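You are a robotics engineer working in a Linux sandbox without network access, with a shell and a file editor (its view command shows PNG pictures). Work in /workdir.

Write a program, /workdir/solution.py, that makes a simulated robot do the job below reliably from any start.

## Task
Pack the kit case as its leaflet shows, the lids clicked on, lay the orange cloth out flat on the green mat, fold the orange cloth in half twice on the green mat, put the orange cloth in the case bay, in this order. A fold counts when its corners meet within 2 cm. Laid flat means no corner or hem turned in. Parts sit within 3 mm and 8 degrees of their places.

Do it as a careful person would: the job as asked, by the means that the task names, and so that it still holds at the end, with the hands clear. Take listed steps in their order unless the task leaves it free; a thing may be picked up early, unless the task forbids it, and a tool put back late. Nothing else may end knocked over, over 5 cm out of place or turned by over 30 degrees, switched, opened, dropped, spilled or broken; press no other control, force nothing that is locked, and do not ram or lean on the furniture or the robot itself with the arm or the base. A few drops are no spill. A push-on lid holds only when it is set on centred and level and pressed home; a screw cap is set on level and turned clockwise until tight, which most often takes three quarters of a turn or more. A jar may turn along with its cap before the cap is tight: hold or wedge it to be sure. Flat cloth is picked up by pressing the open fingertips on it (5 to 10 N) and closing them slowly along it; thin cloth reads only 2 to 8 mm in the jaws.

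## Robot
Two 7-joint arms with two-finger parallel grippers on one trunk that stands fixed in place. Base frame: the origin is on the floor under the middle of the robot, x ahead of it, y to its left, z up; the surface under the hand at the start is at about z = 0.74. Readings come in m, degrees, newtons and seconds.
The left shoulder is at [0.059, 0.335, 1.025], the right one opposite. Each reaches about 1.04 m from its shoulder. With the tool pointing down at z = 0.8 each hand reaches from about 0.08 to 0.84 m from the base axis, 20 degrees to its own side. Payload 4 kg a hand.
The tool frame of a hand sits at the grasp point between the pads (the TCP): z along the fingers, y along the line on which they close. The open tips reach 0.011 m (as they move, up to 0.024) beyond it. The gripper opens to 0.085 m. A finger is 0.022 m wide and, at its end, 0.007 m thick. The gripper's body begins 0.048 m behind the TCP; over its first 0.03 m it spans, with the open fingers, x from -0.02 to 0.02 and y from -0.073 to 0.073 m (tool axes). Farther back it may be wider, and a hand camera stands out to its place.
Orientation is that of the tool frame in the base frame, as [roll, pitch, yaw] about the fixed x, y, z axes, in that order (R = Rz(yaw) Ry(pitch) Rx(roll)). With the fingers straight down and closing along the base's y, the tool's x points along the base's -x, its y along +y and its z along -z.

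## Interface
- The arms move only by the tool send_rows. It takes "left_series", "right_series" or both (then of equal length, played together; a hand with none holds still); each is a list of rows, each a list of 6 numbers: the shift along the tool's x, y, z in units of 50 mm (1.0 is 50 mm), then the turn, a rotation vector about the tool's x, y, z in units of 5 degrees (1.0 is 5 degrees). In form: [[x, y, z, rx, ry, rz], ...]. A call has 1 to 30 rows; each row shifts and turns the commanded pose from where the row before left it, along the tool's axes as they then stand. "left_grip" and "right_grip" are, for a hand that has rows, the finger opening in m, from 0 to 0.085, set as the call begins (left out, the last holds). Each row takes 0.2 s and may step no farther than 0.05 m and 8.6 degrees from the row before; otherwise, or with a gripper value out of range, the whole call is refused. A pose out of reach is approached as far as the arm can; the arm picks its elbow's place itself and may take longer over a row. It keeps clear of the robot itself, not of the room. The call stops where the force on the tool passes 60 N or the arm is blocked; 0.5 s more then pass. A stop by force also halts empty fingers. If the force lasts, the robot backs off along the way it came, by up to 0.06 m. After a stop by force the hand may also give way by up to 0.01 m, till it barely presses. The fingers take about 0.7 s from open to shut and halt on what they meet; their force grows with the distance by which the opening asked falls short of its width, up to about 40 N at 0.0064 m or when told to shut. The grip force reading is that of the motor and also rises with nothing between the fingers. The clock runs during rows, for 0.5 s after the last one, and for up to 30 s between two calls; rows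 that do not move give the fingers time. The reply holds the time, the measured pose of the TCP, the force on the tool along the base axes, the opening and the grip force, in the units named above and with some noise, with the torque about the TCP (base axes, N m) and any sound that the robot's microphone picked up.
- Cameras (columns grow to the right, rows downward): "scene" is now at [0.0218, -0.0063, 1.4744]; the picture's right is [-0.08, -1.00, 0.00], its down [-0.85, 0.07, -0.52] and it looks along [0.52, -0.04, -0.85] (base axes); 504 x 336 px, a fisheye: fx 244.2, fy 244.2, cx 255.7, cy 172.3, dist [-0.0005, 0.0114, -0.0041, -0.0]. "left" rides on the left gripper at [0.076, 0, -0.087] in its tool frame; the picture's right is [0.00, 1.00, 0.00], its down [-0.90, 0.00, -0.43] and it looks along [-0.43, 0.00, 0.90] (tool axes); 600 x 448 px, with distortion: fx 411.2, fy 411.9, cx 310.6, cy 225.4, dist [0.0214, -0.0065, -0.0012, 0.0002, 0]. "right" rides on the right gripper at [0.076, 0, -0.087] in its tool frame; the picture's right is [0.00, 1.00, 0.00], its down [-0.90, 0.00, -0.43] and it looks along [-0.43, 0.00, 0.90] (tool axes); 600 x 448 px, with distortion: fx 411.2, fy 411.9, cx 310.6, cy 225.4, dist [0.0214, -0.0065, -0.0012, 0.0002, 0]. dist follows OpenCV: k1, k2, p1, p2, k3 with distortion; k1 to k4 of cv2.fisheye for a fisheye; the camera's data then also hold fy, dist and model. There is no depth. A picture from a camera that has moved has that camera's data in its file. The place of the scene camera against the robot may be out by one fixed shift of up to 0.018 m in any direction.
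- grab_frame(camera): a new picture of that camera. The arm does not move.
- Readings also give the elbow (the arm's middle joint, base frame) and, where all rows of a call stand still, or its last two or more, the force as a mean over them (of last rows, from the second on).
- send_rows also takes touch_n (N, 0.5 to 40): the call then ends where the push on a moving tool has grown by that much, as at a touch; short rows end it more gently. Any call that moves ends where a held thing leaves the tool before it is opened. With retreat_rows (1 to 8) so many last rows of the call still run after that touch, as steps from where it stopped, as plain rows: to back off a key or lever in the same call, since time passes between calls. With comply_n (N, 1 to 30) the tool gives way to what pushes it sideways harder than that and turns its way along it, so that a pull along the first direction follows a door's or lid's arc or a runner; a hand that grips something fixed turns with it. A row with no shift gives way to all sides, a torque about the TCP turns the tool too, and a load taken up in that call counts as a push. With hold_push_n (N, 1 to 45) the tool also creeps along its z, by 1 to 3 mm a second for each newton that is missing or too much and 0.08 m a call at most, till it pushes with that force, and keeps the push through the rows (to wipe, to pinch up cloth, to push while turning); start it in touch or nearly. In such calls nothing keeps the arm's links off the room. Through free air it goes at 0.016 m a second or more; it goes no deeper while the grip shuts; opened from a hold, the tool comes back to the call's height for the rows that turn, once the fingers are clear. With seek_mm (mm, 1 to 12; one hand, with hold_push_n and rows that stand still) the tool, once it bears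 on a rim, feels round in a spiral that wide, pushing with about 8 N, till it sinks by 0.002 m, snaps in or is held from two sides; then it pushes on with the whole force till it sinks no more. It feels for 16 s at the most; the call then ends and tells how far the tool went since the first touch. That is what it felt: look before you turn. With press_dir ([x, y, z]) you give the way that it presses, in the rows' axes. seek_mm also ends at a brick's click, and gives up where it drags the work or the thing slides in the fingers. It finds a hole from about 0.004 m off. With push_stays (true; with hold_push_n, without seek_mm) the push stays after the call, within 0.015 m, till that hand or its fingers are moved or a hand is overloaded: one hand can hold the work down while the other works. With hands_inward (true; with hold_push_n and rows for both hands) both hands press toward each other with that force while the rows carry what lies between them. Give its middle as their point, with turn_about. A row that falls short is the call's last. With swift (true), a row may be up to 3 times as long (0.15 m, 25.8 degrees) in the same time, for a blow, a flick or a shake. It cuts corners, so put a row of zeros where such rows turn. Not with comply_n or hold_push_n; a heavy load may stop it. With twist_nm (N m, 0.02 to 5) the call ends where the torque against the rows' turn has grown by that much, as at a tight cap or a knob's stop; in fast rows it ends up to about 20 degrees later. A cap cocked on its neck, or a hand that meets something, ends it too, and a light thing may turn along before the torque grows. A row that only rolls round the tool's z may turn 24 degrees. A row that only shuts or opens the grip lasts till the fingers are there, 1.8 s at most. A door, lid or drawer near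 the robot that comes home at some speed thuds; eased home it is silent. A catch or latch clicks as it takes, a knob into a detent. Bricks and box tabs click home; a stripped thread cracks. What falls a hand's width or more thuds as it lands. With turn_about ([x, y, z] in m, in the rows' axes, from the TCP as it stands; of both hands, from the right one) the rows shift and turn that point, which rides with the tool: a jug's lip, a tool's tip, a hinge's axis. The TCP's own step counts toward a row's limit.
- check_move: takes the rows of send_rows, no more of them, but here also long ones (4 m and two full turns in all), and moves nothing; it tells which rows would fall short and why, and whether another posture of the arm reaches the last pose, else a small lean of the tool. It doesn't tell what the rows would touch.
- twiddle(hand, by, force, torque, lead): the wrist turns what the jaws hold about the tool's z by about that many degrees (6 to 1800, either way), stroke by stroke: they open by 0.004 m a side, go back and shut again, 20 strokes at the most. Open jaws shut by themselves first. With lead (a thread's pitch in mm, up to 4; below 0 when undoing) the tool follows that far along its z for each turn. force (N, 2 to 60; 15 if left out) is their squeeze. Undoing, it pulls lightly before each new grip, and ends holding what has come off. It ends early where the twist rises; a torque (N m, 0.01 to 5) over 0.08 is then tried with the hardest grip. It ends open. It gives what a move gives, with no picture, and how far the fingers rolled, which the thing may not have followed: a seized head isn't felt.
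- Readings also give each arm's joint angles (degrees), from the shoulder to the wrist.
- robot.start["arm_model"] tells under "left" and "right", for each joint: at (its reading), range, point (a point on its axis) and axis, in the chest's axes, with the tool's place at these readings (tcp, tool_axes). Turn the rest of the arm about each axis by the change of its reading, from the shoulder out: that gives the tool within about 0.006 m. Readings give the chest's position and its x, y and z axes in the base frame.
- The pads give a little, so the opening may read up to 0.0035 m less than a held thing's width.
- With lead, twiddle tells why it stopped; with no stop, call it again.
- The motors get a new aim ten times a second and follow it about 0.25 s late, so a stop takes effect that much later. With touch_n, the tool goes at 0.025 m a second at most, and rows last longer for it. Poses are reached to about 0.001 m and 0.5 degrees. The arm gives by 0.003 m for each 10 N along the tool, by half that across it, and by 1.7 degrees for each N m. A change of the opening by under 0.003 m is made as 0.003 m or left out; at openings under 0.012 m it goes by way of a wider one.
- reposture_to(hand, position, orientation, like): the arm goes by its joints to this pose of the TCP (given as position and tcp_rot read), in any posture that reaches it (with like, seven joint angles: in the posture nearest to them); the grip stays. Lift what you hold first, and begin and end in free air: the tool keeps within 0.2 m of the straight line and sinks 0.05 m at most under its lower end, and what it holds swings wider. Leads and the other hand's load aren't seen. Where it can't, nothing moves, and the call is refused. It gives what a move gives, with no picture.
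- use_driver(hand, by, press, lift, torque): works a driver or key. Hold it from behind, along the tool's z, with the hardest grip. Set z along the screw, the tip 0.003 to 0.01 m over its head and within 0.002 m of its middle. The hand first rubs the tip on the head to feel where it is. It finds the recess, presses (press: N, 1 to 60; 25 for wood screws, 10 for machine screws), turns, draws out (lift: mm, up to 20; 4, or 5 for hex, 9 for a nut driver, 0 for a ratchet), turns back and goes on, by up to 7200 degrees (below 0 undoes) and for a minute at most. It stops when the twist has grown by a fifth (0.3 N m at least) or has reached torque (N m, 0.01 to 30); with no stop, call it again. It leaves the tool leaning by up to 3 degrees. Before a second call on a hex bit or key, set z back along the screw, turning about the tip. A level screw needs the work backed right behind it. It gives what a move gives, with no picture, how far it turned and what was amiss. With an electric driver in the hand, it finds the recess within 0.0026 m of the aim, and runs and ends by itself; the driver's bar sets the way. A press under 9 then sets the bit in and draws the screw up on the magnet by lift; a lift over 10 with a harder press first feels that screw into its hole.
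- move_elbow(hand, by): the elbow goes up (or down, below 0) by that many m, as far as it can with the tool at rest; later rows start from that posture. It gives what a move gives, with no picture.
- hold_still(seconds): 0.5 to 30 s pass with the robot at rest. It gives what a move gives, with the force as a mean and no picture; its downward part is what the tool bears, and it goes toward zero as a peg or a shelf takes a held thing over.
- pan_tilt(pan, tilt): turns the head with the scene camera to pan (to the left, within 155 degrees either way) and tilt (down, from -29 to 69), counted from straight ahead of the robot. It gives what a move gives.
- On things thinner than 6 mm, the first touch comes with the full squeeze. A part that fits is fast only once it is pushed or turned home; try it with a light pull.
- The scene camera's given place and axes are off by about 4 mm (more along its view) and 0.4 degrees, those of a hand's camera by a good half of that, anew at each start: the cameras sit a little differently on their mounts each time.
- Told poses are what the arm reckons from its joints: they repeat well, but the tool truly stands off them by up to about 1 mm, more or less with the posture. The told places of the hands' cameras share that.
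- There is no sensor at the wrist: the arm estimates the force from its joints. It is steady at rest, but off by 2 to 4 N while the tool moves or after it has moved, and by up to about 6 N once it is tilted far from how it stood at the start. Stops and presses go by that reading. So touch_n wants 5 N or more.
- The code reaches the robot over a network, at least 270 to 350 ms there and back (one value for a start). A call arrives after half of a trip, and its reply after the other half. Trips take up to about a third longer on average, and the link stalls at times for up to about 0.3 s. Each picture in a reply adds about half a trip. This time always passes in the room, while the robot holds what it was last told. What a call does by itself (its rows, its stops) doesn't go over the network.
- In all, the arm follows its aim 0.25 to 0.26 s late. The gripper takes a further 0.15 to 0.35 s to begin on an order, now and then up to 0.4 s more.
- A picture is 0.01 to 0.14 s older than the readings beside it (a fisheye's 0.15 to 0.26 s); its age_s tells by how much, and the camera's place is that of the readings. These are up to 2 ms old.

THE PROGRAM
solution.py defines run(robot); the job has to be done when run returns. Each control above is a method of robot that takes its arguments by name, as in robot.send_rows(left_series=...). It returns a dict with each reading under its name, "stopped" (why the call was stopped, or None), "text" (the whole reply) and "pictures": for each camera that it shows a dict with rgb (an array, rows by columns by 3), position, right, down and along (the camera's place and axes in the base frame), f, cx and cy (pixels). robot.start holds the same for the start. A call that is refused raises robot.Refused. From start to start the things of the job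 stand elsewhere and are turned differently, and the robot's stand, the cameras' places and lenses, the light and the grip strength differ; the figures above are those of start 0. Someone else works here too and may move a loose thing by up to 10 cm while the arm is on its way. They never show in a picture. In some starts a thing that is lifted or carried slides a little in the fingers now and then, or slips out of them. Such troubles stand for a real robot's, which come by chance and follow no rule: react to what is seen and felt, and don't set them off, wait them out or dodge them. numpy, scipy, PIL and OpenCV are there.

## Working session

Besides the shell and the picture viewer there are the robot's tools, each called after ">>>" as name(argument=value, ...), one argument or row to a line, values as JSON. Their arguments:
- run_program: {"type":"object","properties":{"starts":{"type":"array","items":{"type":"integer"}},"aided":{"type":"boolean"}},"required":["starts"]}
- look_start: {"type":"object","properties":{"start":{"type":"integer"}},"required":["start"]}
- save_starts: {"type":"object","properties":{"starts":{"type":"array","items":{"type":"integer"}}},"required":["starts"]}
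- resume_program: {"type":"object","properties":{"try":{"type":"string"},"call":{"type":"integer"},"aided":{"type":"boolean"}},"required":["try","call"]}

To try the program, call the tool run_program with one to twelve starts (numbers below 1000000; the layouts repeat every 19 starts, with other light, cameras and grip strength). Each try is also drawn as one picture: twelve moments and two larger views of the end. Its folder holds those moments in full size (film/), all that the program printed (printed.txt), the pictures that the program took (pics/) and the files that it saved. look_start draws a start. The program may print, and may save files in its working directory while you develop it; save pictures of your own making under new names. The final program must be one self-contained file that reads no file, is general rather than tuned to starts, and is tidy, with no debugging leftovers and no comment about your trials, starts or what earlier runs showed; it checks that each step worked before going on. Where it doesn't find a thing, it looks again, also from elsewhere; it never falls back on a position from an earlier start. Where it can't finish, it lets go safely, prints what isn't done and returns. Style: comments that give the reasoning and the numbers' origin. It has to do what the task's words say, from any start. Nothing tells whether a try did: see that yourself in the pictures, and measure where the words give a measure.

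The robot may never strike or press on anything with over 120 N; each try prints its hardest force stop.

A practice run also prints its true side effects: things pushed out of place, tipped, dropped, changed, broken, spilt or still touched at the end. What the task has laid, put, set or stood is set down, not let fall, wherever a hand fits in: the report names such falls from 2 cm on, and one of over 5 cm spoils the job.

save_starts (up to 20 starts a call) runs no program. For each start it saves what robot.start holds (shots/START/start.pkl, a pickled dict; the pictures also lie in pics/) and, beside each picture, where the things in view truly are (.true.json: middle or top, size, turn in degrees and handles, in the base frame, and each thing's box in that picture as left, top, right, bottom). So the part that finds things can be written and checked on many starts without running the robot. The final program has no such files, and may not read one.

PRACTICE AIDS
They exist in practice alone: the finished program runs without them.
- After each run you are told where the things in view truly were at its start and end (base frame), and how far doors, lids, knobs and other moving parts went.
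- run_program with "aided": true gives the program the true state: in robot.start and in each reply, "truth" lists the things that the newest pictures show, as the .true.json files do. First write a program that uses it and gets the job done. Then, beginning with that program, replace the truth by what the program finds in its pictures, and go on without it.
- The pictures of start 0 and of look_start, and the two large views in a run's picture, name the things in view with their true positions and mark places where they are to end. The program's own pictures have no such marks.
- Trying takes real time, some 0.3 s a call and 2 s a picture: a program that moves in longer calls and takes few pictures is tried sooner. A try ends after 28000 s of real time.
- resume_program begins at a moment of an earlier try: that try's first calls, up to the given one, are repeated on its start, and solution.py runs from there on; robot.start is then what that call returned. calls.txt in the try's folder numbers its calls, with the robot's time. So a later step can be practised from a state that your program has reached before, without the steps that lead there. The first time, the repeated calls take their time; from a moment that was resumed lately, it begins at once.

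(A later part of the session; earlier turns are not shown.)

```bash
cd /workdir; cat src/35_outline.py src/28_eyes.py; cat dev/pre.py dev/cl.py dev/sum.py
```

```text
# ---------------------------------------------------------------------------------- the cloth's outline

CLOTH = vec(0.354, 0.254)

# inward: the bearing of the corner's bisector.  index: its place along the outline.
Corner = namedtuple('Corner', 'xy inward score index')
Flaw = namedtuple('Flaw', 'xy inward missing')
# yaw: that of the long side.  flaw: how far the outline and the rectangle are apart at the worst.
Sheet = namedtuple('Sheet', 'xy yaw size flaw')


class Outline:
    """The cloth from above, as a closed line with a point every millimetre."""

    def __init__(self, views, masks, plan, z=TABLE):
        # Each spot is taken from the camera most nearly above it: folds stand up from the bench.
        seen = np.array([plan.of(view, view.clear, z) > 0.99 for view in views])
        nearest = np.argmin([norm(plan.xy - view.origin[:2]) for view in views] + 9.0 * ~seen, 0)
        share = np.choose(nearest, [plan.of(view, mask, z) for view, mask in zip(views, masks)])
        self.shade = np.choose(nearest, [plan.of(view, np.log(view.value + 0.02), z) for view in views])
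        mask = cv2.morphologyEx((share > 0.5).astype(np.uint8), cv2.MORPH_CLOSE, plan.disc(0.002))
        contours = cv2.findContours(mask, cv2.RETR_EXTERNAL, cv2.CHAIN_APPROX_NONE)[0]
        contour = max(contours, key=cv2.contourArea, default=None)
        self.area = 0 if contour is None else cv2.contourArea(contour) * plan.step ** 2
        if self.area < 0.025 ** 2:
            raise Trouble('the cloth is not in view')
        self.plan, self.mask = plan, cv2.drawContours(0 * mask, [contour], 0, 1, -1)
        self.middle = plan.xy[self.mask > 0].mean(0)
        line = gaussian_filter1d(plan.place(contour[:, 0]), 0.001 / plan.step, axis=0, mode='wrap')
        run = np.cumsum(norm(line - np.roll(line, 1, 0)))
        self.points = np.stack([np.interp(np.arange(0, run[-1], 0.001), run, values, period=run[-1])
                                for values in line.T], 1)
        well_seen = cv2.erode(seen.any(0).astype(np.uint8), plan.disc(0.003), borderValue=0)
        self.cut_off = self.at(well_seen, self.points) < 0.5

    def at(self, image, points):
        return View.sample(image, self.plan.cell(points).reshape(1, -1, 2)).reshape(points.shape[:-1])

    def stretch(self, first, last):
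        count = len(self.points)
        return self.points[(first + np.arange((last - first) % count + 1)) % count]

    def corners(self):
        """Points where two straight hems meet, best first.

        A fold also makes a point in the outline, but mostly a blunt one with curved sides, shaded
        where it stands up.  The cloth's own corners are square, sharp and evenly lit.
        """
        before, after = (np.roll(self.points, shift, 0) - self.points for shift in (14, -14))
        pointed = (before * after).sum(1) / (norm(before) * norm(after) + 1e-9)
        pointed[self.at(self.mask, self.points + (before + after) / 4) < 0.5] = -1
        peaks = (pointed == maximum_filter1d(pointed, 21, mode='wrap')) & (pointed > -0.75)
        found = []
        for index in np.flatnonzero(peaks & ~maximum_filter1d(self.cut_off, 21, mode='wrap')):
            tip, middles, ways, wobble = self.points[index], [], [], 0
            for hem in (self.stretch(index - 22, index - 4), self.stretch(index + 4, index + 22)):
                _, spread, axes = np.linalg.svd(hem - hem.mean(0))
                middles.append(hem.mean(0))
                ways.append(axes[0] * np.sign(axes[0] @ (hem.mean(0) - tip)))
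                wobble += spread[1] / np.sqrt(len(hem)) / 2
            angle, inward = abs(wrap(bearing(ways[0]) - bearing(ways[1]))), bearing(ways[0] + ways[1])
            runs = np.linalg.lstsq(np.stack([ways[0], -ways[1]], 1), middles[1] - middles[0], rcond=None)[0]
            meeting = middles[0] + runs[0] * ways[0]
            blunt = norm(self.stretch(index - 6, index + 6) - meeting).min()
            fan = heading(inward + np.linspace(-0.33, 0.33, 7) * angle).T
            uneven = self.at(self.shade, tip + np.linspace(0.006, 0.028, 8)[:, None, None] * fan).std()
            misses = vec((angle - 88) / 22, wobble / 0.0005, max(blunt - 0.0015, 0) / 0.002, uneven / 0.06)
            found.append(Corner(meeting if blunt < 0.004 else tip, inward, 4 / (4 + misses @ misses), index))
        return sorted(found, key=lambda corner: -corner.score)

    def between(self, a, b):
        """The shorter way along the outline between two corners: x along its chord, y inward."""
        line = min(self.stretch(a.index, b.index), self.stretch(b.index, a.index), key=len)
        return turned(line - line[0], -bearing(line[-1] - line[0]))

    def chord(self, xy, way):
        """Where the line through xy keeps 25 mm inside the outline: the middle and half length."""
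        steps = np.arange(-0.2, 0.2, 0.002)
        inner = cv2.erode(self.mask, self.plan.disc(0.025))
        inside = steps[self.at(inner, xy + steps[:, None] * heading(way)) > 0.5]
        if not len(inside):
            raise Trouble('the cloth has no room for the fingers')
        return (inside[0] + inside[-1]) / 2, (inside[-1] - inside[0]) / 2

    def flaws(self, sheet):
        """How much may be turned in at each of the sheet's sides, and at each of its corners."""
        sides, corners = [], []
        for quarter in range(4):
            inward, size = sheet.yaw + 90 * quarter, np.roll(sheet.size, quarter)
            line = sheet.xy + turned(np.linspace(*rectangle(size)[[0, 3]], 51), inward)
            gaps = norm(line[:, None] - self.points).min(1)
            sides.append(Flaw(line[25], wrap(inward), max(gaps[6:-6].max(), CLOTH[quarter % 2] - size[0])))
            corners.append(Flaw(line[0], wrap(inward + 45), gaps[0]))
        return sides, corners

    def sheet(self):
        """The rectangle that most of the outline follows."""
        def outside(values):
            return (abs(turned(self.points - values[:2], -values[2])) - values[3:] / 2).max(1)

        middle, size, yaw = cv2.minAreaRect(self.points.astype(np.float32))
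        values = least_squares(outside, [*middle, yaw, *size], loss='soft_l1', f_scale=0.001,
                               x_scale=[1, 1, 400, 1, 1]).x
        xy, yaw, size = values[:2], values[2], values[3:]
        gaps = norm(xy + turned(rectangle(size), yaw)[:, None] - self.points).min(1)
        flaw = max(abs(outside(values)).max(), gaps.max())
        if size[1] > size[0]:
            yaw, size = yaw + 90, size[::-1]
        return Sheet(xy, wrap(yaw, 180), size, flaw)


# ---------------------------------------------------------------------------------- looking

class Eyes:
    """Takes the pictures, with each hand's camera corrected once it has been calibrated."""

    def __init__(self, arms):
        self.arms = arms
        self.fix = {camera: np.zeros(6) for camera in (*HANDS, 'scene')}
        self.mounts = {hand: [] for hand in HANDS}

    def reading_offset(self, hand):
        """The pose readings stand up to 1 mm off the frame in which the camera's place is told.

        That offset is fixed in the room while the mount turns with the hand, so pictures at
        several yaws tell them apart.
        """
        model = [np.hstack([np.eye(3), axes]) for _, axes in self.mounts[hand]] + [0.5 * np.eye(3, 6)]
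        told = [place for place, _ in self.mounts[hand]] + [np.zeros(3)]
        return np.linalg.lstsq(np.concatenate(model), np.concatenate(told), rcond=None)[0][:3]

    def look(self, camera):
        picture = dict(self.arms.call('grab_frame', camera=camera)['pictures'][camera])
        if camera not in HANDS:
            return View(picture)
        tcp, axes = self.arms.frame(camera)
        self.mounts[camera].append((picture['position'] - tcp, axes))
        picture['position'] = picture['position'] - self.reading_offset(camera)
        view = View(picture, self.fix[camera])
        view.hide_fingers(tcp, axes, self.arms.width(camera))
        return view

    def look_from(self, hand, p, grip=None):
        self.arms.go(hand, reachable(hand, p), grip, settle=1)
        return self.look(hand)

    @staticmethod
    def above(hand, xy):
        """The camera 45 cm over xy; the hand leans by the camera's own 25 degrees to look straight down."""
        return reachable(hand, pose(xy - vec(0.022, 0), 1.06, 180 * SIDE[hand], (25, 0)))

    def overhead(self, hand, xy, grip=None):
        self.arms.rise([hand], 0.88)
        return self.look_from(hand, self.above(hand, xy), grip)

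    def find_work(self):
        """The mat and the case, roughly, from the head's camera.  Both hands must be at rest."""
        bench = Plan((0.1, -0.9), (1.1, 0.9), 0.005)
        for pan, tilt in ((0, 55), (30, 50), (-30, 50)):
            self.arms.call('pan_tilt', pan=pan, tilt=tilt)
            view = self.look('scene')
            mat, _, mat_score = find_rectangle([view], 'green', MAT, TABLE, bench)
            case, yaw, case_score = find_rectangle([view], 'wood', CASE, TABLE + 0.015, bench,
                                                   range(-40, 41, 5))
            if min(mat_score, case_score) > 0.4:
                return mat, Case(case, yaw), view
        raise Trouble('the mat and the case are nowhere to be seen')

    def calibrate(self, hand, mat):
        """One view of the mat from high up and three low ones with the hand turned.

        Gives the mat's middle as the first of them shows it.
        """
        side = SIDE[hand]
        views = [self.overhead(hand, mat, WIDE)]
        for z, yaw in ((0.93, 180), (0.87, 90), (0.87, 260)):
            views.append(self.look_from(hand, pose(mat + vec(-0.14, 0.08 * side), z, yaw * side)))
        try:
            self.fix[hand] = calibrate(views)
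        except Trouble as trouble:
            print(f'The {hand} camera stays as told: {trouble}.')
        views[0].correct(self.fix[hand])
        self.arms.park([hand])
        return find_rectangle(views[:1], 'green', MAT, TABLE, Plan(mat - 0.36, mat + 0.36, 0.0025))[0]


def setup(robot,mat,fix=None):
    arms=Arms(robot); eyes=Eyes(arms); arms.yaw={h:180.*SIDE[h] for h in HANDS}
    for h in HANDS: arms.yaw[h]=arms.pose(h)[3]
    if fix is not None: eyes.fix['right']=vec(*fix)
    return arms,eyes,Cloth(arms,eyes,vec(*mat),Case(vec(*mat)+(.06,.365),0))
def corners(eyes,tag='',cam='scene'):
    eyes.look(cam); C=vec(*TRUTH['orange cloth']['own_corners']); say('NOTE',tag,' '.join('%.0f,%.0f,%.0f'%tuple((p-(0,0,.74))*1000) for p in C)); return C
FIX20=[-0.00016589,0.00169048,0.00128623,-0.00177518,0.00647707,0.00168987]
# dev/cl.py run [montage cols] : cloth summary of a run, and a montage of its overhead views
import sys,re,glob,cv2,numpy as np
sys.path.insert(0,'/workdir/dev'); from mont import mont
STOPS=len(sys.argv)>3
def summary(run,show=True):
    L=open(f'/workdir/runs/{run}/log.txt').read().split('\n'); ims=[]; last=None; t=''; C=''
    for l in L:
        w=l.split()
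        if not w: continue
        m=re.search(r' t ([\d.]+) (\d+)',l)
        if m: t=f'{float(m[1]):.0f}/{m[2]}'; n=w[0]
        if len(w)>3 and w[1]=='pic':
            last=f'/workdir/runs/{run}/pics/{w[3].rstrip(".")}.png'
            if '[[' in l: c=np.array(eval(l[l.index('[['):l.index(']]')+2])); C=' '.join('%.0f,%.0f,%.0f'%tuple((p-(0,0,.74))*1000) for p in c)+' '+l[l.index(']]')+3:]
        if w[0]=='STOP' and STOPS: ims.append(last)
        if w[0] in('SHEET','BAY','SEEN'):
            ims.append(last)
            if show: print(n,t,re.sub(r' +',' ',re.sub(r'np.float64|array|[()]','',l))[:150 if w[0]!='SEEN' else 4],'|',C)
        elif show and w[0] in('CORNER','SEEN','MISS','SPAN','GRIP','TROUBLE','END','REFUSED','NOTE','FLAWS'): print('   ',re.sub(r'np.float64|array| ','',l) if w[0]=='PAIR' else l[:200])
    return ims,last
if __name__=='__main__':
    ims,last=summary(sys.argv[1]); mont(ims+[last]*(last not in ims),int(sys.argv[2]) if len(sys.argv)>2 else 4,.75,crop=(70,0,530,448))
# dev/sum.py RUNPREFIX : one line per start: the steps, and the true corner gaps after the folds
exec(open('/workdir/dev/t.py').read())
def steps(run):
    out=[];C=None;ev=[];n=0;k=0;base=0
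    for l in open(f'/workdir/runs/{run}/log.txt'):
        w=l.split()
        if not w: continue
        if w[0].isdigit(): n=int(w[0])
        if len(w)>3 and w[1]=='pic' and '[[' in l: C=np.array(eval(l[l.index('[['):l.index(']]')+2])); op=float(l[l.index(']]')+3:].split()[0])
        if w[0] in('SHEET','BAY'):
            d=lambda i,j:norm(C[i]-C[j])*1e3
            s=f'{float(w[1]):.2f}' if w[0]=='SHEET' else 'BAY'
            if op<.36 and k and w[0]=='BAY' or max(d(0,3),d(1,2))<60 and d(0,1)<150 and k: s=f'[{n}:{s} F2 {max(d(i,j) for i in range(4) for j in range(4)):.0f}]'
            elif max(d(0,3),d(1,2))<60 and k: s=f'[{n}:{s} F1 {d(0,3):.0f},{d(1,2):.0f}]'
            elif op>.95: s=f'[{n}:{s} z{(C[:,2].max()-.74)*1e3:.0f} f{float(l.split()[-1])*1e3:.0f}]'
            out.append(s); k+=1
        if w[0]=='SPAN': out.append(f'LAY{float(w[1])*1e3:.0f}')
        if w[0]=='STEP': out.append(w[1])
        if "'push_stays'" in l: out.append('stroke')
        if w[0] in('TROUBLE','END','REFUSED'): out.append(f'<{n}:{l.strip()[8:70]}>')
        if w[0]=='PRESS': out.append(l.strip())
    return ' '.join(out)
for run in sorted(os.listdir('/workdir/runs')):
    if any(run.startswith(a) for a in sys.argv[1:]): print(run[9:],steps(run))
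```

```bash
cd /workdir; python dev/sum.py 042; cat runs/045_start57/log.txt | cut -c1-230
```

```text
57 0.30 LAY161 0.71 0.71 0.71 0.71 0.88 0.88 [263:1.01 z4 f4] [274:1.01 z4 f3] [292:0.51 F1 3,8] [309:0.27 F2 26] [332:BAY F2 7]
58 0.25 LAY119 0.55 0.54 0.55 0.55 0.70 0.68 [273:1.01 z1 f4] [284:1.01 z1 f4] [300:0.52 F1 4,7] [317:0.26 F2 19] [340:BAY F2 8]
60 0.24 <186:the left hand did not get its corner> 0.26 LAY128 0.51 0.52 0.54 0.54 0.83 0.87 [294:1.00 z2 f7] stroke [308:0.98 z4 f7] [319:0.98 z3 f8] stroke 0.96 [344:1.01 z3 f3] [362:0.52 F1 9,7] [379:0.26 F2 25] [402:BAY F2 18]
61 0.25 LAY136 0.22 LAY194 0.30 LAY196 0.21 <244:the left hand did not get its corner> 0.21 <258:the left hand did not get its corner> 0.21 LAY148 0.38 <300:the left hand did not get its corner> 0.34 LAY288 0.61 0.63 0.73 0.72 [382:0.99 z9 f13] stroke [396:0.97 z8 f5] 0.88 0.90 0.94 [447:0.99 z7 f8] stroke [459:0.97 z7 f7] [478:0.52 F1 16,27] [497:0.26 F2 64]
62 0.26 <169:the left hand did not get its corner> 0.29 <175:the right hand did not get its corner> 0.29 <189:the left hand did not get its corner> 0.33 LAY134 0.66 0.68 0.79 0.79 [269:1.00 z1 f9] stroke [281:0.97 z1 f8] stroke 0.94 0.92 [317:0.98 z1 f12] stroke [329:0.98 z1 f6] [345:0.55 F1 28,48] 0.32
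63 0.22 LAY142 0.45 LAY285 0.60 0.65 0.66 0.72 0.73 0.72 0.72 0.73 0.73 0.74 [326:1.01 z1 f5] [344:0.51 F1 9,5] [363:0.24 F2 25] [386:BAY F2 11]
65 0.25 LAY178 0.39 LAY208 0.76 0.79 0.89 0.90 [265:1.00 z1 f5] [281:0.51 F1 12,4] [298:0.26 F2 24] [321:BAY F2 27]
67 0.24 LAY126 0.43 <200:stopped in row 15 (right hand): the held thing left the tool; > 0.22 LAY136 0.32 LAY295 0.50 LAY256 0.75 0.74 0.79 0.80 [339:1.00 z4 f12] stroke 0.96 stroke [367:0.97 z17 f8] [378:0.98 z15 f9] [396:0.48 F1 29,9]
68 0.21 LAY122 0.30 LAY121 0.29 LAY195 0.55 0.71 0.80 0.82 [285:0.96 z18 f22] 0.95 [309:0.96 z16 f16] [320:0.98 z16 f18] [333:0.97 z16 f19] [344:0.97 z16 f19] [358:0.99 z15 f10] stroke [370:0.98 z23 f9] [383:0.98 z22 f8] stroke 0.96 0.96 [422:0.99 z20 f10] stroke [434:0.98 z23 f6] [453:0.49 F1 10,17] [473:0.26 F2 32] [496:BAY F2 186]
69 <58:the yellow pot is not in the jaws> 0.22 <193:stopped in row 14 (left hand): the arm was blocked; the comman> 0.46 LAY152 0.73 0.74 0.75 0.75 [273:1.01 z10 f4] [288:0.51 F1 6,11] 0.31
71 0.37 <183:the left hand did not get its corner> 0.44 LAY195 0.64 0.65 0.66 0.66 0.78 0.78 [294:1.01 z10 f3] [305:1.01 z10 f3] [321:0.52 F1 13,7] [340:0.27 F2 26]
73 <107:the yellow lid is not in the jaws> 0.21 LAY114 0.80 0.91 [231:0.96 z6 f17] [242:0.99 z5 f9] [256:1.01 z5 f4] [274:0.51 F1 7,5] [296:0.28 F2 45]
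TRUTH red parts pot [0.506, 0.233, 0.767] tilt 0 yaw -164.0
TRUTH yellow parts pot [0.506, 0.173, 0.767] tilt 0 yaw 171.0
TRUTH blue parts pot [0.506, 0.113, 0.767] tilt 0 yaw -176.0
TRUTH dark pusher [0.506, 0.058, 0.774] tilt 0 yaw -179.0
TRUTH red pot lid [0.506, 0.233, 0.79] tilt 0 yaw 1.0
TRUTH yellow pot lid [0.506, 0.173, 0.79] tilt 0 yaw -144.0
TRUTH blue pot lid [0.506, 0.113, 0.79] tilt 0 yaw 106.0
TRUTH kit case [0.595, 0.149, 0.755] tilt 0 yaw -90.0
1 l 0.4002 0.4000 1.0004 180 -0 -0 F -0.5 -0.2 -0.3 w 0.0851 0.1 q -16 7 -4 102 0 69 11 t 620.2 2  
1 r 0.5126 -0.2152 1.0600 -180 25 -0 F -0.8 0.3 0.5 w 0.0851 0.1 q 8 4 -12 100 12 52 -26 t 620.2 2  
2 pic right 341_right [[0.601, -0.228, 0.742], [0.346, -0.247, 0.742], [0.343, -0.24, 0.741], [0.599, -0.23, 0.741]] 0.51 0.754
SHEET 0.516 [ 0.4668 -0.1498] 3.5 [0.2594 0.179 ] 0.0043
3 l 0.4614 -0.0443 0.8976 274 0 -6 F 0.1 0.7 1.2 w 0.0551 0.0 q 39 35 -1 80 -3 59 -132 t 625.0 8  
3 r 0.4725 -0.2548 0.9000 -267 -0 6 F 0.2 0.4 1.7 w 0.0551 0.0 q 6 22 1 103 -8 54 -86 t 625.0 8  
4 l 0.4634 -0.0813 0.8013 273 1 -6 F -0.3 0.5 1.5 w 0.0551 0.1 q 41 45 -2 82 -2 48 -134 t 626.4 9  
4 r 0.4718 -0.2190 0.7994 -267 -0 6 F 1.3 -1.6 -0.1 w 0.0551 0.1 q 9 32 0 109 -9 37 -89 t 626.4 9  
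5 l 0.4621 -0.0791 0.7597 273 1 -6 F 1.1 -1.2 0.5 w 0.0551 0.0 q 41 48 -2 83 -3 43 -134 t 627.7 10  
5 r 0.4702 -0.2203 0.7598 -267 -0 6 F -0.1 -1.2 -0.5 w 0.0551 0.1 q 9 37 -1 111 -10 31 -88 t 627.7 10  
6 l 0.4627 -0.0794 0.7386 274 0 -6 F 0.9 0.4 0.2 w 0.0551 0.4 q 41 50 -2 84 -3 40 -133 t 629.8 15 {'touch_n': 5} ["stopped in row 6 (left hand): the force on the tool changed by as much as was asked; the commanded pose now lies on
7 r 0.4713 -0.2199 0.7397 -267 -0 6 F 0.0 0.5 2.0 w 0.0551 0.8 q 9 40 -1 111 -10 28 -87 t 632.0 21 {'touch_n': 5} ["stopped in row 7 (right hand): the force on the tool changed by as much as was asked; the commanded pose now lies 
8 l 0.4640 -0.0813 0.7382 273 0 -6 F -1.2 2.2 9.7 w 0.0559 1.5 q 41 50 -2 83 -3 40 -133 t 633.4 24 {'hold_push_n': 9} 
8 r 0.4716 -0.2199 0.7390 -267 -0 6 F -1.2 -0.1 8.6 w 0.0555 1.9 q 9 40 -1 111 -10 28 -87 t 633.4 24 {'hold_push_n': 9} 
9 l 0.4633 -0.0827 0.7429 274 1 -7 F -0.7 -0.6 8.2 w 0.0081 0.9 q 41 50 -2 84 -4 40 -133 t 636.4 35 {'hold_push_n': 9} 
9 r 0.4720 -0.2197 0.7434 -267 -0 6 F 0.9 -0.4 9.5 w 0.0089 4.1 q 9 39 -1 111 -10 28 -87 t 636.4 35 {'hold_push_n': 9} 
10 l 0.4635 -0.0826 0.7426 273 1 -6 F -1.8 -0.4 9.8 w 0.0033 30.1 q 41 50 -2 84 -3 40 -133 t 638.2 42  
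10 r 0.4725 -0.2194 0.7435 -267 0 6 F 1.1 0.1 7.8 w 0.0044 29.8 q 9 39 -1 111 -10 28 -87 t 638.2 42  
11 l 0.4626 -0.0798 0.7515 273 1 -6 F 0.0 -1.0 0.2 w 0.0033 30.5 q 41 49 -1 84 -4 42 -133 t 639.5 48  
11 r 0.4713 -0.2197 0.7543 -267 -0 6 F 1.1 0.3 -0.9 w 0.0044 29.3 q 9 38 0 111 -10 30 -87 t 639.5 48  
GRIP [0.0033, 0.0044]
12 pic scene 351_scene [[0.579, -0.233, 0.742], [0.382, -0.246, 0.741], [0.364, -0.242, 0.741], [0.582, -0.231, 0.741]] 0.43 0.772
NOTE pinched 579,-233,2 382,-246,1 364,-242,1 582,-231,1
13 l 0.4625 -0.0797 0.8972 273 0 -6 F 0.4 -0.1 0.4 w 0.0033 29.9 q 42 38 0 75 -4 62 -134 t 641.9 61  
13 r 0.4712 -0.2197 0.8974 -266 -0 6 F 1.5 -1.3 -1.5 w 0.0044 29.4 q 11 23 2 102 -8 54 -91 t 641.9 61  
14 pic scene 353_scene [[0.481, -0.238, 0.788], [0.454, -0.243, 0.803], [0.467, -0.24, 0.781], [0.475, -0.238, 0.782]] 0.08 0.915
NOTE hanging 481,-238,48 454,-243,63 467,-240,41 475,-238,42
15 pic right 354_right [[0.48, -0.238, 0.788], [0.453, -0.243, 0.803], [0.464, -0.24, 0.781], [0.475, -0.238, 0.782]] 0.08 0.915
STOP
16 l 0.2506 -0.0857 0.8816 270 0 -6 F 1.3 -0.3 0.2 w 0.0033 30.0 q 61 25 -2 102 -1 46 -152 t 645.4 80  
16 r 0.2492 -0.2254 0.8824 -270 -0 6 F 0.6 0.5 0.1 w 0.0044 29.3 q 18 -1 -1 138 -8 41 -103 t 645.4 80  
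17 l 0.3239 -0.0850 0.7768 270 0 -6 F 0.4 -0.9 1.3 w 0.0033 30.1 q 51 39 -5 101 0 34 -145 t 647.6 89  
17 r 0.3255 -0.2256 0.7776 -270 -0 6 F -0.3 0.6 -0.8 w 0.0044 29.5 q 10 24 -5 136 -12 17 -93 t 647.6 89  
18 l 0.4857 -0.0844 0.7648 270 0 -6 F -1.0 -0.1 0.1 w 0.0033 30.3 q 39 50 -4 78 0 47 -131 t 650.0 99  
18 r 0.4853 -0.2251 0.7661 -270 0 6 F 1.3 -0.2 1.5 w 0.0044 29.0 q 7 37 -2 109 -8 32 -92 t 650.0 99  
19 pic scene 358_scene [[0.396, -0.247, 0.741], [0.403, -0.253, 0.745], [0.386, -0.249, 0.745], [0.389, -0.246, 0.743]] 0.22 0.784
NOTE drawn 396,-247,1 403,-253,5 386,-249,5 389,-246,3
20 pic right 359_right
STOP
21 l 0.4994 -0.0849 0.7533 270 -0 -6 F -1.0 -0.3 1.6 w 0.0033 30.1 q 37 53 -5 75 -1 47 -129 t 652.2 109  
21 r 0.5003 -0.2252 0.7545 -270 -0 6 F -0.2 0.5 4.3 w 0.0048 29.6 q 7 40 -2 105 -8 33 -91 t 652.2 109  
22 pic scene 361_scene [[0.404, -0.247, 0.741], [0.411, -0.253, 0.745], [0.394, -0.248, 0.745], [0.396, -0.245, 0.743]] 0.23 0.772
NOTE low 404,-247,1 411,-253,5 394,-248,5 396,-245,3
23 pic right 362_right
STOP
24 l 0.4992 -0.0849 0.7532 270 -0 -6 F -1.1 0.1 0.7 w 0.0352 0.0 q 37 52 -5 75 -1 47 -129 t 656.3 123  
24 r 0.5003 -0.2251 0.7555 -270 -0 6 F 0.9 0.2 0.3 w 0.0355 0.2 q 7 40 -2 105 -8 33 -92 t 656.3 123  
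25 pic scene 364_scene [[0.403, -0.247, 0.741], [0.41, -0.254, 0.745], [0.393, -0.249, 0.745], [0.396, -0.246, 0.743]] 0.26 0.765
NOTE open 403,-247,1 410,-254,5 393,-249,5 396,-246,3
26 pic right 365_right
STOP
27 l 0.5401 -0.0846 0.7578 270 0 -6 F -1.1 0.5 1.2 w 0.0352 0.0 q 36 56 -4 66 -1 53 -127 t 659.5 133  
27 r 0.5391 -0.2257 0.7549 -270 -0 6 F 1.5 -0.7 1.8 w 0.0355 0.1 q 7 43 0 98 -8 38 -92 t 659.5 133  
28 pic scene 367_scene [[0.403, -0.248, 0.741], [0.41, -0.254, 0.745], [0.393, -0.249, 0.745], [0.396, -0.246, 0.743]] 0.27 0.761
NOTE swept 403,-248,1 410,-254,5 393,-249,5 396,-246,3
29 pic right 368_right
STOP
30 l 0.5402 -0.0850 0.8203 270 0 -6 F 0.4 0.0 0.4 w 0.0352 0.1 q 36 51 -3 64 -1 60 -128 t 661.8 140  
30 r 0.5393 -0.2249 0.8210 -270 0 6 F 0.5 -0.8 1.6 w 0.0355 0.1 q 8 36 0 95 -7 47 -93 t 661.8 140  
31 l 0.3979 0.3993 1.0011 181 0 0 F 0.4 -1.4 -0.4 w 0.0851 0.1 q -29 7 -20 102 3 69 7 t 665.9 143  
31 r 0.5129 -0.2154 1.0594 -180 25 0 F 0.0 -0.6 0.4 w 0.0851 0.1 q 5 4 -15 100 12 51 -26 t 665.9 143  
32 pic right 371_right
SHEET 0.267 [ 0.4564 -0.1607] -87.7 [0.1781 0.135 ] 0.005
33 l 0.5040 -0.0514 0.8991 272 0 -10 F 0.0 0.2 0.6 w 0.0407 0.1 q 29 39 -11 75 0 60 -130 t 670.6 148  
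33 r 0.5144 -0.2669 0.9003 -268 -1 10 F -0.1 0.2 -0.3 w 0.0403 0.1 q 0 27 -1 95 -11 58 -82 t 670.6 148  
34 l 0.5079 -0.0908 0.8012 272 -2 -6 F 1.1 -0.7 0.4 w 0.0407 0.0 q 35 51 -10 69 2 56 -134 t 672.1 149  
34 r 0.5133 -0.2268 0.8000 -268 -2 6 F 1.0 0.4 0.7 w 0.0403 0.0 q 8 37 0 99 -9 45 -89 t 672.1 149  
35 l 0.5066 -0.0894 0.7583 272 -2 -6 F 0.0 -0.1 -1.1 w 0.0407 0.0 q 35 54 -9 70 2 52 -134 t 673.3 150  
35 r 0.5130 -0.2276 0.7590 -268 -2 6 F 1.2 0.1 0.3 w 0.0403 0.1 q 8 41 0 100 -9 39 -88 t 673.3 150  
36 l 0.5071 -0.0898 0.7409 272 -2 -6 F 0.0 0.0 0.5 w 0.0407 0.9 q 35 56 -9 71 2 50 -133 t 675.3 153 {'touch_n': 5} ["stopped in row 6 (left hand): the force on the tool changed by as much as was asked; the commanded pose now lies 
37 r 0.5136 -0.2274 0.7433 -268 -2 6 F 0.5 -0.7 3.2 w 0.0403 0.8 q 8 43 0 101 -10 37 -87 t 677.3 157 {'touch_n': 5} ["stopped in row 6 (right hand): the force on the tool changed by as much as was asked; the commanded pose now lie
38 l 0.5082 -0.0908 0.7403 272 -2 -6 F -0.5 2.0 9.2 w 0.0411 2.0 q 35 56 -9 70 1 50 -133 t 678.7 162 {'hold_push_n': 9} 
38 r 0.5135 -0.2270 0.7427 -268 -2 6 F 0.4 -1.9 8.6 w 0.0403 1.6 q 8 43 0 101 -10 37 -87 t 678.7 162 {'hold_push_n': 9} 
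39 l 0.5044 -0.0916 0.7416 272 -2 -6 F 0.6 1.3 10.6 w 0.0326 1.9 q 35 56 -9 71 1 50 -133 t 680.2 168  
39 r 0.5092 -0.2274 0.7437 -268 -2 6 F 1.0 -1.5 11.5 w 0.0318 1.6 q 8 43 0 101 -10 37 -87 t 680.2 168  
40 l 0.5008 -0.0924 0.7424 272 -2 -6 F 0.1 2.5 11.9 w 0.0229 1.3 q 35 55 -9 71 1 50 -134 t 681.8 174  
40 r 0.5054 -0.2276 0.7443 -268 -3 6 F 0.1 -0.9 12.2 w 0.0226 1.5 q 8 42 0 102 -10 37 -87 t 681.8 174  
41 l 0.4984 -0.0929 0.7429 272 -1 -6 F 2.9 0.7 11.1 w 0.0152 5.5 q 36 55 -8 73 1 48 -134 t 683.5 181  
41 r 0.5021 -0.2271 0.7451 -268 -2 6 F 0.4 0.1 12.5 w 0.0133 4.0 q 8 42 0 103 -10 36 -87 t 683.5 181  
42 l 0.4929 -0.0949 0.7432 272 -2 -6 F 2.9 -1.3 10.8 w 0.0067 8.6 q 36 54 -8 73 1 48 -134 t 685.0 189  
42 r 0.4995 -0.2264 0.7449 -268 -2 6 F 3.7 2.4 11.0 w 0.0085 9.9 q 8 41 0 104 -10 35 -87 t 685.0 189  
43 l 0.4907 -0.0948 0.7433 272 -1 -6 F 4.9 -1.2 10.0 w 0.0063 6.7 q 36 54 -8 74 1 48 -135 t 686.1 193  
43 r 0.4960 -0.2264 0.7450 -268 -2 6 F 4.1 2.7 11.0 w 0.0085 9.0 q 8 41 0 105 -10 34 -87 t 686.1 193  
44 l 0.4874 -0.0912 0.7491 272 -2 -6 F 0.6 -0.5 0.2 w 0.0059 4.8 q 36 54 -8 74 1 49 -134 t 687.8 203  
44 r 0.4926 -0.2270 0.7537 -268 -2 6 F -0.3 1.3 -0.1 w 0.0037 42.1 q 8 40 0 105 -10 36 -87 t 687.8 203  
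GRIP [0.0059, 0.0037]
45 l 0.5074 -0.0896 0.9301 272 -0 -6 F -0.4 -0.4 -0.2 w 0.0059 4.0 q 36 42 -8 61 1 72 -135 t 690.0 215  
45 r 0.5131 -0.2273 0.9302 -268 -0 6 F 0.0 1.2 -1.2 w 0.0037 41.9 q 10 25 3 92 -8 62 -91 t 690.0 215  
46 l 0.4501 0.2147 0.9303 270 0 -6 F 1.8 -0.4 1.5 w 0.0059 5.0 q 4 18 -9 103 -3 57 -101 t 693.1 233  
46 r 0.4508 0.0779 0.9299 -270 0 6 F 0.8 0.4 -0.4 w 0.0037 41.6 q 44 35 0 74 -5 66 -131 t 693.1 233  
47 l 0.5548 0.2145 0.8142 270 -0 -6 F -0.1 0.5 0.7 w 0.0059 5.3 q 4 39 -7 91 -1 48 -99 t 696.4 254  
47 r 0.5539 0.0764 0.8143 -270 0 6 F 0.1 0.8 1.3 w 0.0037 41.9 q 37 52 1 62 -6 61 -123 t 696.4 254  
48 l 0.6628 0.2144 0.7574 270 -0 -6 F -1.4 0.2 -0.1 w 0.0059 4.6 q 5 55 -5 68 -1 55 -97 t 699.6 278  
48 r 0.6624 0.0776 0.7560 -270 -0 6 F 0.1 0.1 -1.5 w 0.0037 41.6 q 31 72 0 29 -6 75 -120 t 699.6 278  
49 l 0.6627 0.2144 0.7577 270 -0 -6 F -1.0 0.6 -0.4 w 0.03 0.2 q 5 55 -5 68 -1 55 -97 t 701.4 288  
49 r 0.6622 0.0778 0.7564 -270 -0 6 F -0.2 -0.6 -1.7 w 0.0296 0.2 q 31 72 0 29 -6 75 -120 t 701.4 288  
50 l 0.6723 0.2146 0.8327 270 -0 -6 F -0.4 -0.5 0.6 w 0.03 0.0 q 4 51 -7 61 0 66 -98 t 703.0 293  
50 r 0.6724 0.0773 0.8313 -270 3 8 F 1.0 -1.2 -0.3 w 0.0296 0.1 q 31 66 0 29 -6 78 -120 t 703.0 293  
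51 r 0.6723 0.0770 0.8814 -270 4 9 F -0.4 -0.7 -0.6 w 0.0296 0.1 q 31 62 0 30 -6 79 -120 t 704.5 295  
52 r 0.3987 -0.3995 0.9990 -180 -0 0 F 0.4 -0.9 -0.1 w 0.0851 0.1 q -21 7 -11 103 1 69 10 t 708.5 298  
53 l 0.6723 0.2149 0.8801 270 -0 -6 F 0.1 0.9 -0.2 w 0.03 0.0 q 4 49 -6 57 0 72 -98 t 709.8 300  
54 l 0.5731 0.1502 1.0603 180 25 -0 F -0.7 0.6 2.5 w 0.0851 0.2 q 7 16 -23 87 21 57 -37 t 713.8 303  
55 pic left 395_left [[0.552, 0.061, 0.749], [0.568, 0.06, 0.751], [0.549, 0.064, 0.753], [0.551, 0.06, 0.751]] 0.26 0.768
BAY
```

```bash
cd /workdir; ls dev; cat dev/z2.py; grep -E "NOTE|PRESS|GRIP|SHEET" runs/044_start57/log.txt | cut -c1-200
```

```text
b1.py
cl.py
ds.py
fixes.json
heaps.py
hook.py
kin.py
lib0.py
lib1.py
lib2.py
log.sh
mk.py
mock.py
mont.py
pre.py
show.sh
sum.py
t.py
t1.py
t10.py
t11.py
t12.py
t13.py
t14.py
t15.py
t16.py
t2.py
t3.py
t4.py
t5.py
t6.py
t7.py
t8.py
t9.py
vw.py
x0.py
x1.py
x10.py
x11.py
x12.py
x13.py
x14.py
x15.py
x16.py
x2.py
x3.py
x4.py
x5.py
x6.py
x7.py
x8.py
x9.py
y1.py
y2.py
y3.py
y4.py
y5.py
y6.py
y7.py
z1.py
z2.py
z3.py
def state():
    o=c.look(); s=o.sheet(); say('SHEET', round(o.area / CLOTH.prod(), 3), s.xy.round(4), round(s.yaw, 1), s.size.round(4), round(s.flaw, 4)); return o,s
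def C(): eyes.look('scene'); return vec(*TRUTH['orange cloth']['own_corners'])
o,sheet=state()
along=wrap(sheet.yaw,180); across=along+90; way=heading(along)
arms.move({hand: reachable(hand, p) for hand, p in c.pair(sheet.xy, 0.90, NARROW + 0.04, across, 10).items()}, speed=0.24)
for F,opening,half,tilt,roll,dx in [(7,.05,.07,6,0,0),(7,.05,.07,6,.7,.02),(14,.05,.07,6,.7,-.02),(7,.08,.07,6,.7,0),(14,.08,.07,6,-.7,.02),(20,.05,.07,6,-.7,-.02),(7,.05,.07,6,-.7,0),(14,.065,.07,6,1.2,0)]:
    spots={hand: p+vec(0,0,0,0,*roll*way) for hand, p in c.pair(sheet.xy+dx*way, TABLE, half, across, tilt).items()}
    arms.move({hand: shifted(p, z=0.05) for hand, p in spots.items()},dict.fromkeys(HANDS,opening))
    C0=C()
    c.press_on(spots, opening)
    arms.play({hand: [arms.pose(hand)] * 4 for hand in HANDS}, hold_push_n=F)
    M=[round(float(vec(*arms.readings[h+'_moment'])[:2]@heading(across)),2) for h in HANDS]; Fz=[arms.push(h)[2] for h in HANDS]
    arms.hold(dict.fromkeys(spots, 0.009), 2, hold_push_n=F)
    Fz+=[arms.push(h)[2] for h in HANDS]
    arms.hold(dict.fromkeys(spots, 0), 2)
    d=(C()-C0)[:,:2]@way*1000
    say('NOTE',(F,opening,roll),'w',[arms.width(h) for h in HANDS],'far top,bottom',d[[0,3]].round(),'near',d[[1,2]].round(),'M',M,'F',np.round(Fz).tolist())
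    arms.hold(dict.fromkeys(spots, opening), 3, hold_push_n=F)
    arms.rise(HANDS,.79,speed=.1)
state()
SHEET 0.516 [ 0.467  -0.1499] 3.5 [0.2594 0.1787] 0.0039
NOTE (7, 0.05, 0) w [0.0041, 0.0044] far top,bottom [-19. -17.] near [24. 21.] M [-0.16, -0.02] F [7.0, 6.0, 7.0, 7.0]
NOTE (7, 0.05, 0.7) w [0.0096, 0.0085] far top,bottom [-20. -19.] near [19. 20.] M [0.03, 0.22] F [7.0, 7.0, 6.0, 8.0]
NOTE (14, 0.05, 0.7) w [0.0081, 0.0096] far top,bottom [-17. -14.] near [26. 23.] M [0.31, 0.41] F [14.0, 14.0, 13.0, 14.0]
NOTE (7, 0.08, 0.7) w [0.0033, 0.007] far top,bottom [-38. -28.] near [33. 33.] M [0.17, 0.17] F [7.0, 6.0, 7.0, 7.0]
NOTE (14, 0.08, -0.7) w [0.0033, 0.0059] far top,bottom [-35. -32.] near [33. 33.] M [-0.05, 0.14] F [12.0, 14.0, 14.0, 15.0]
```

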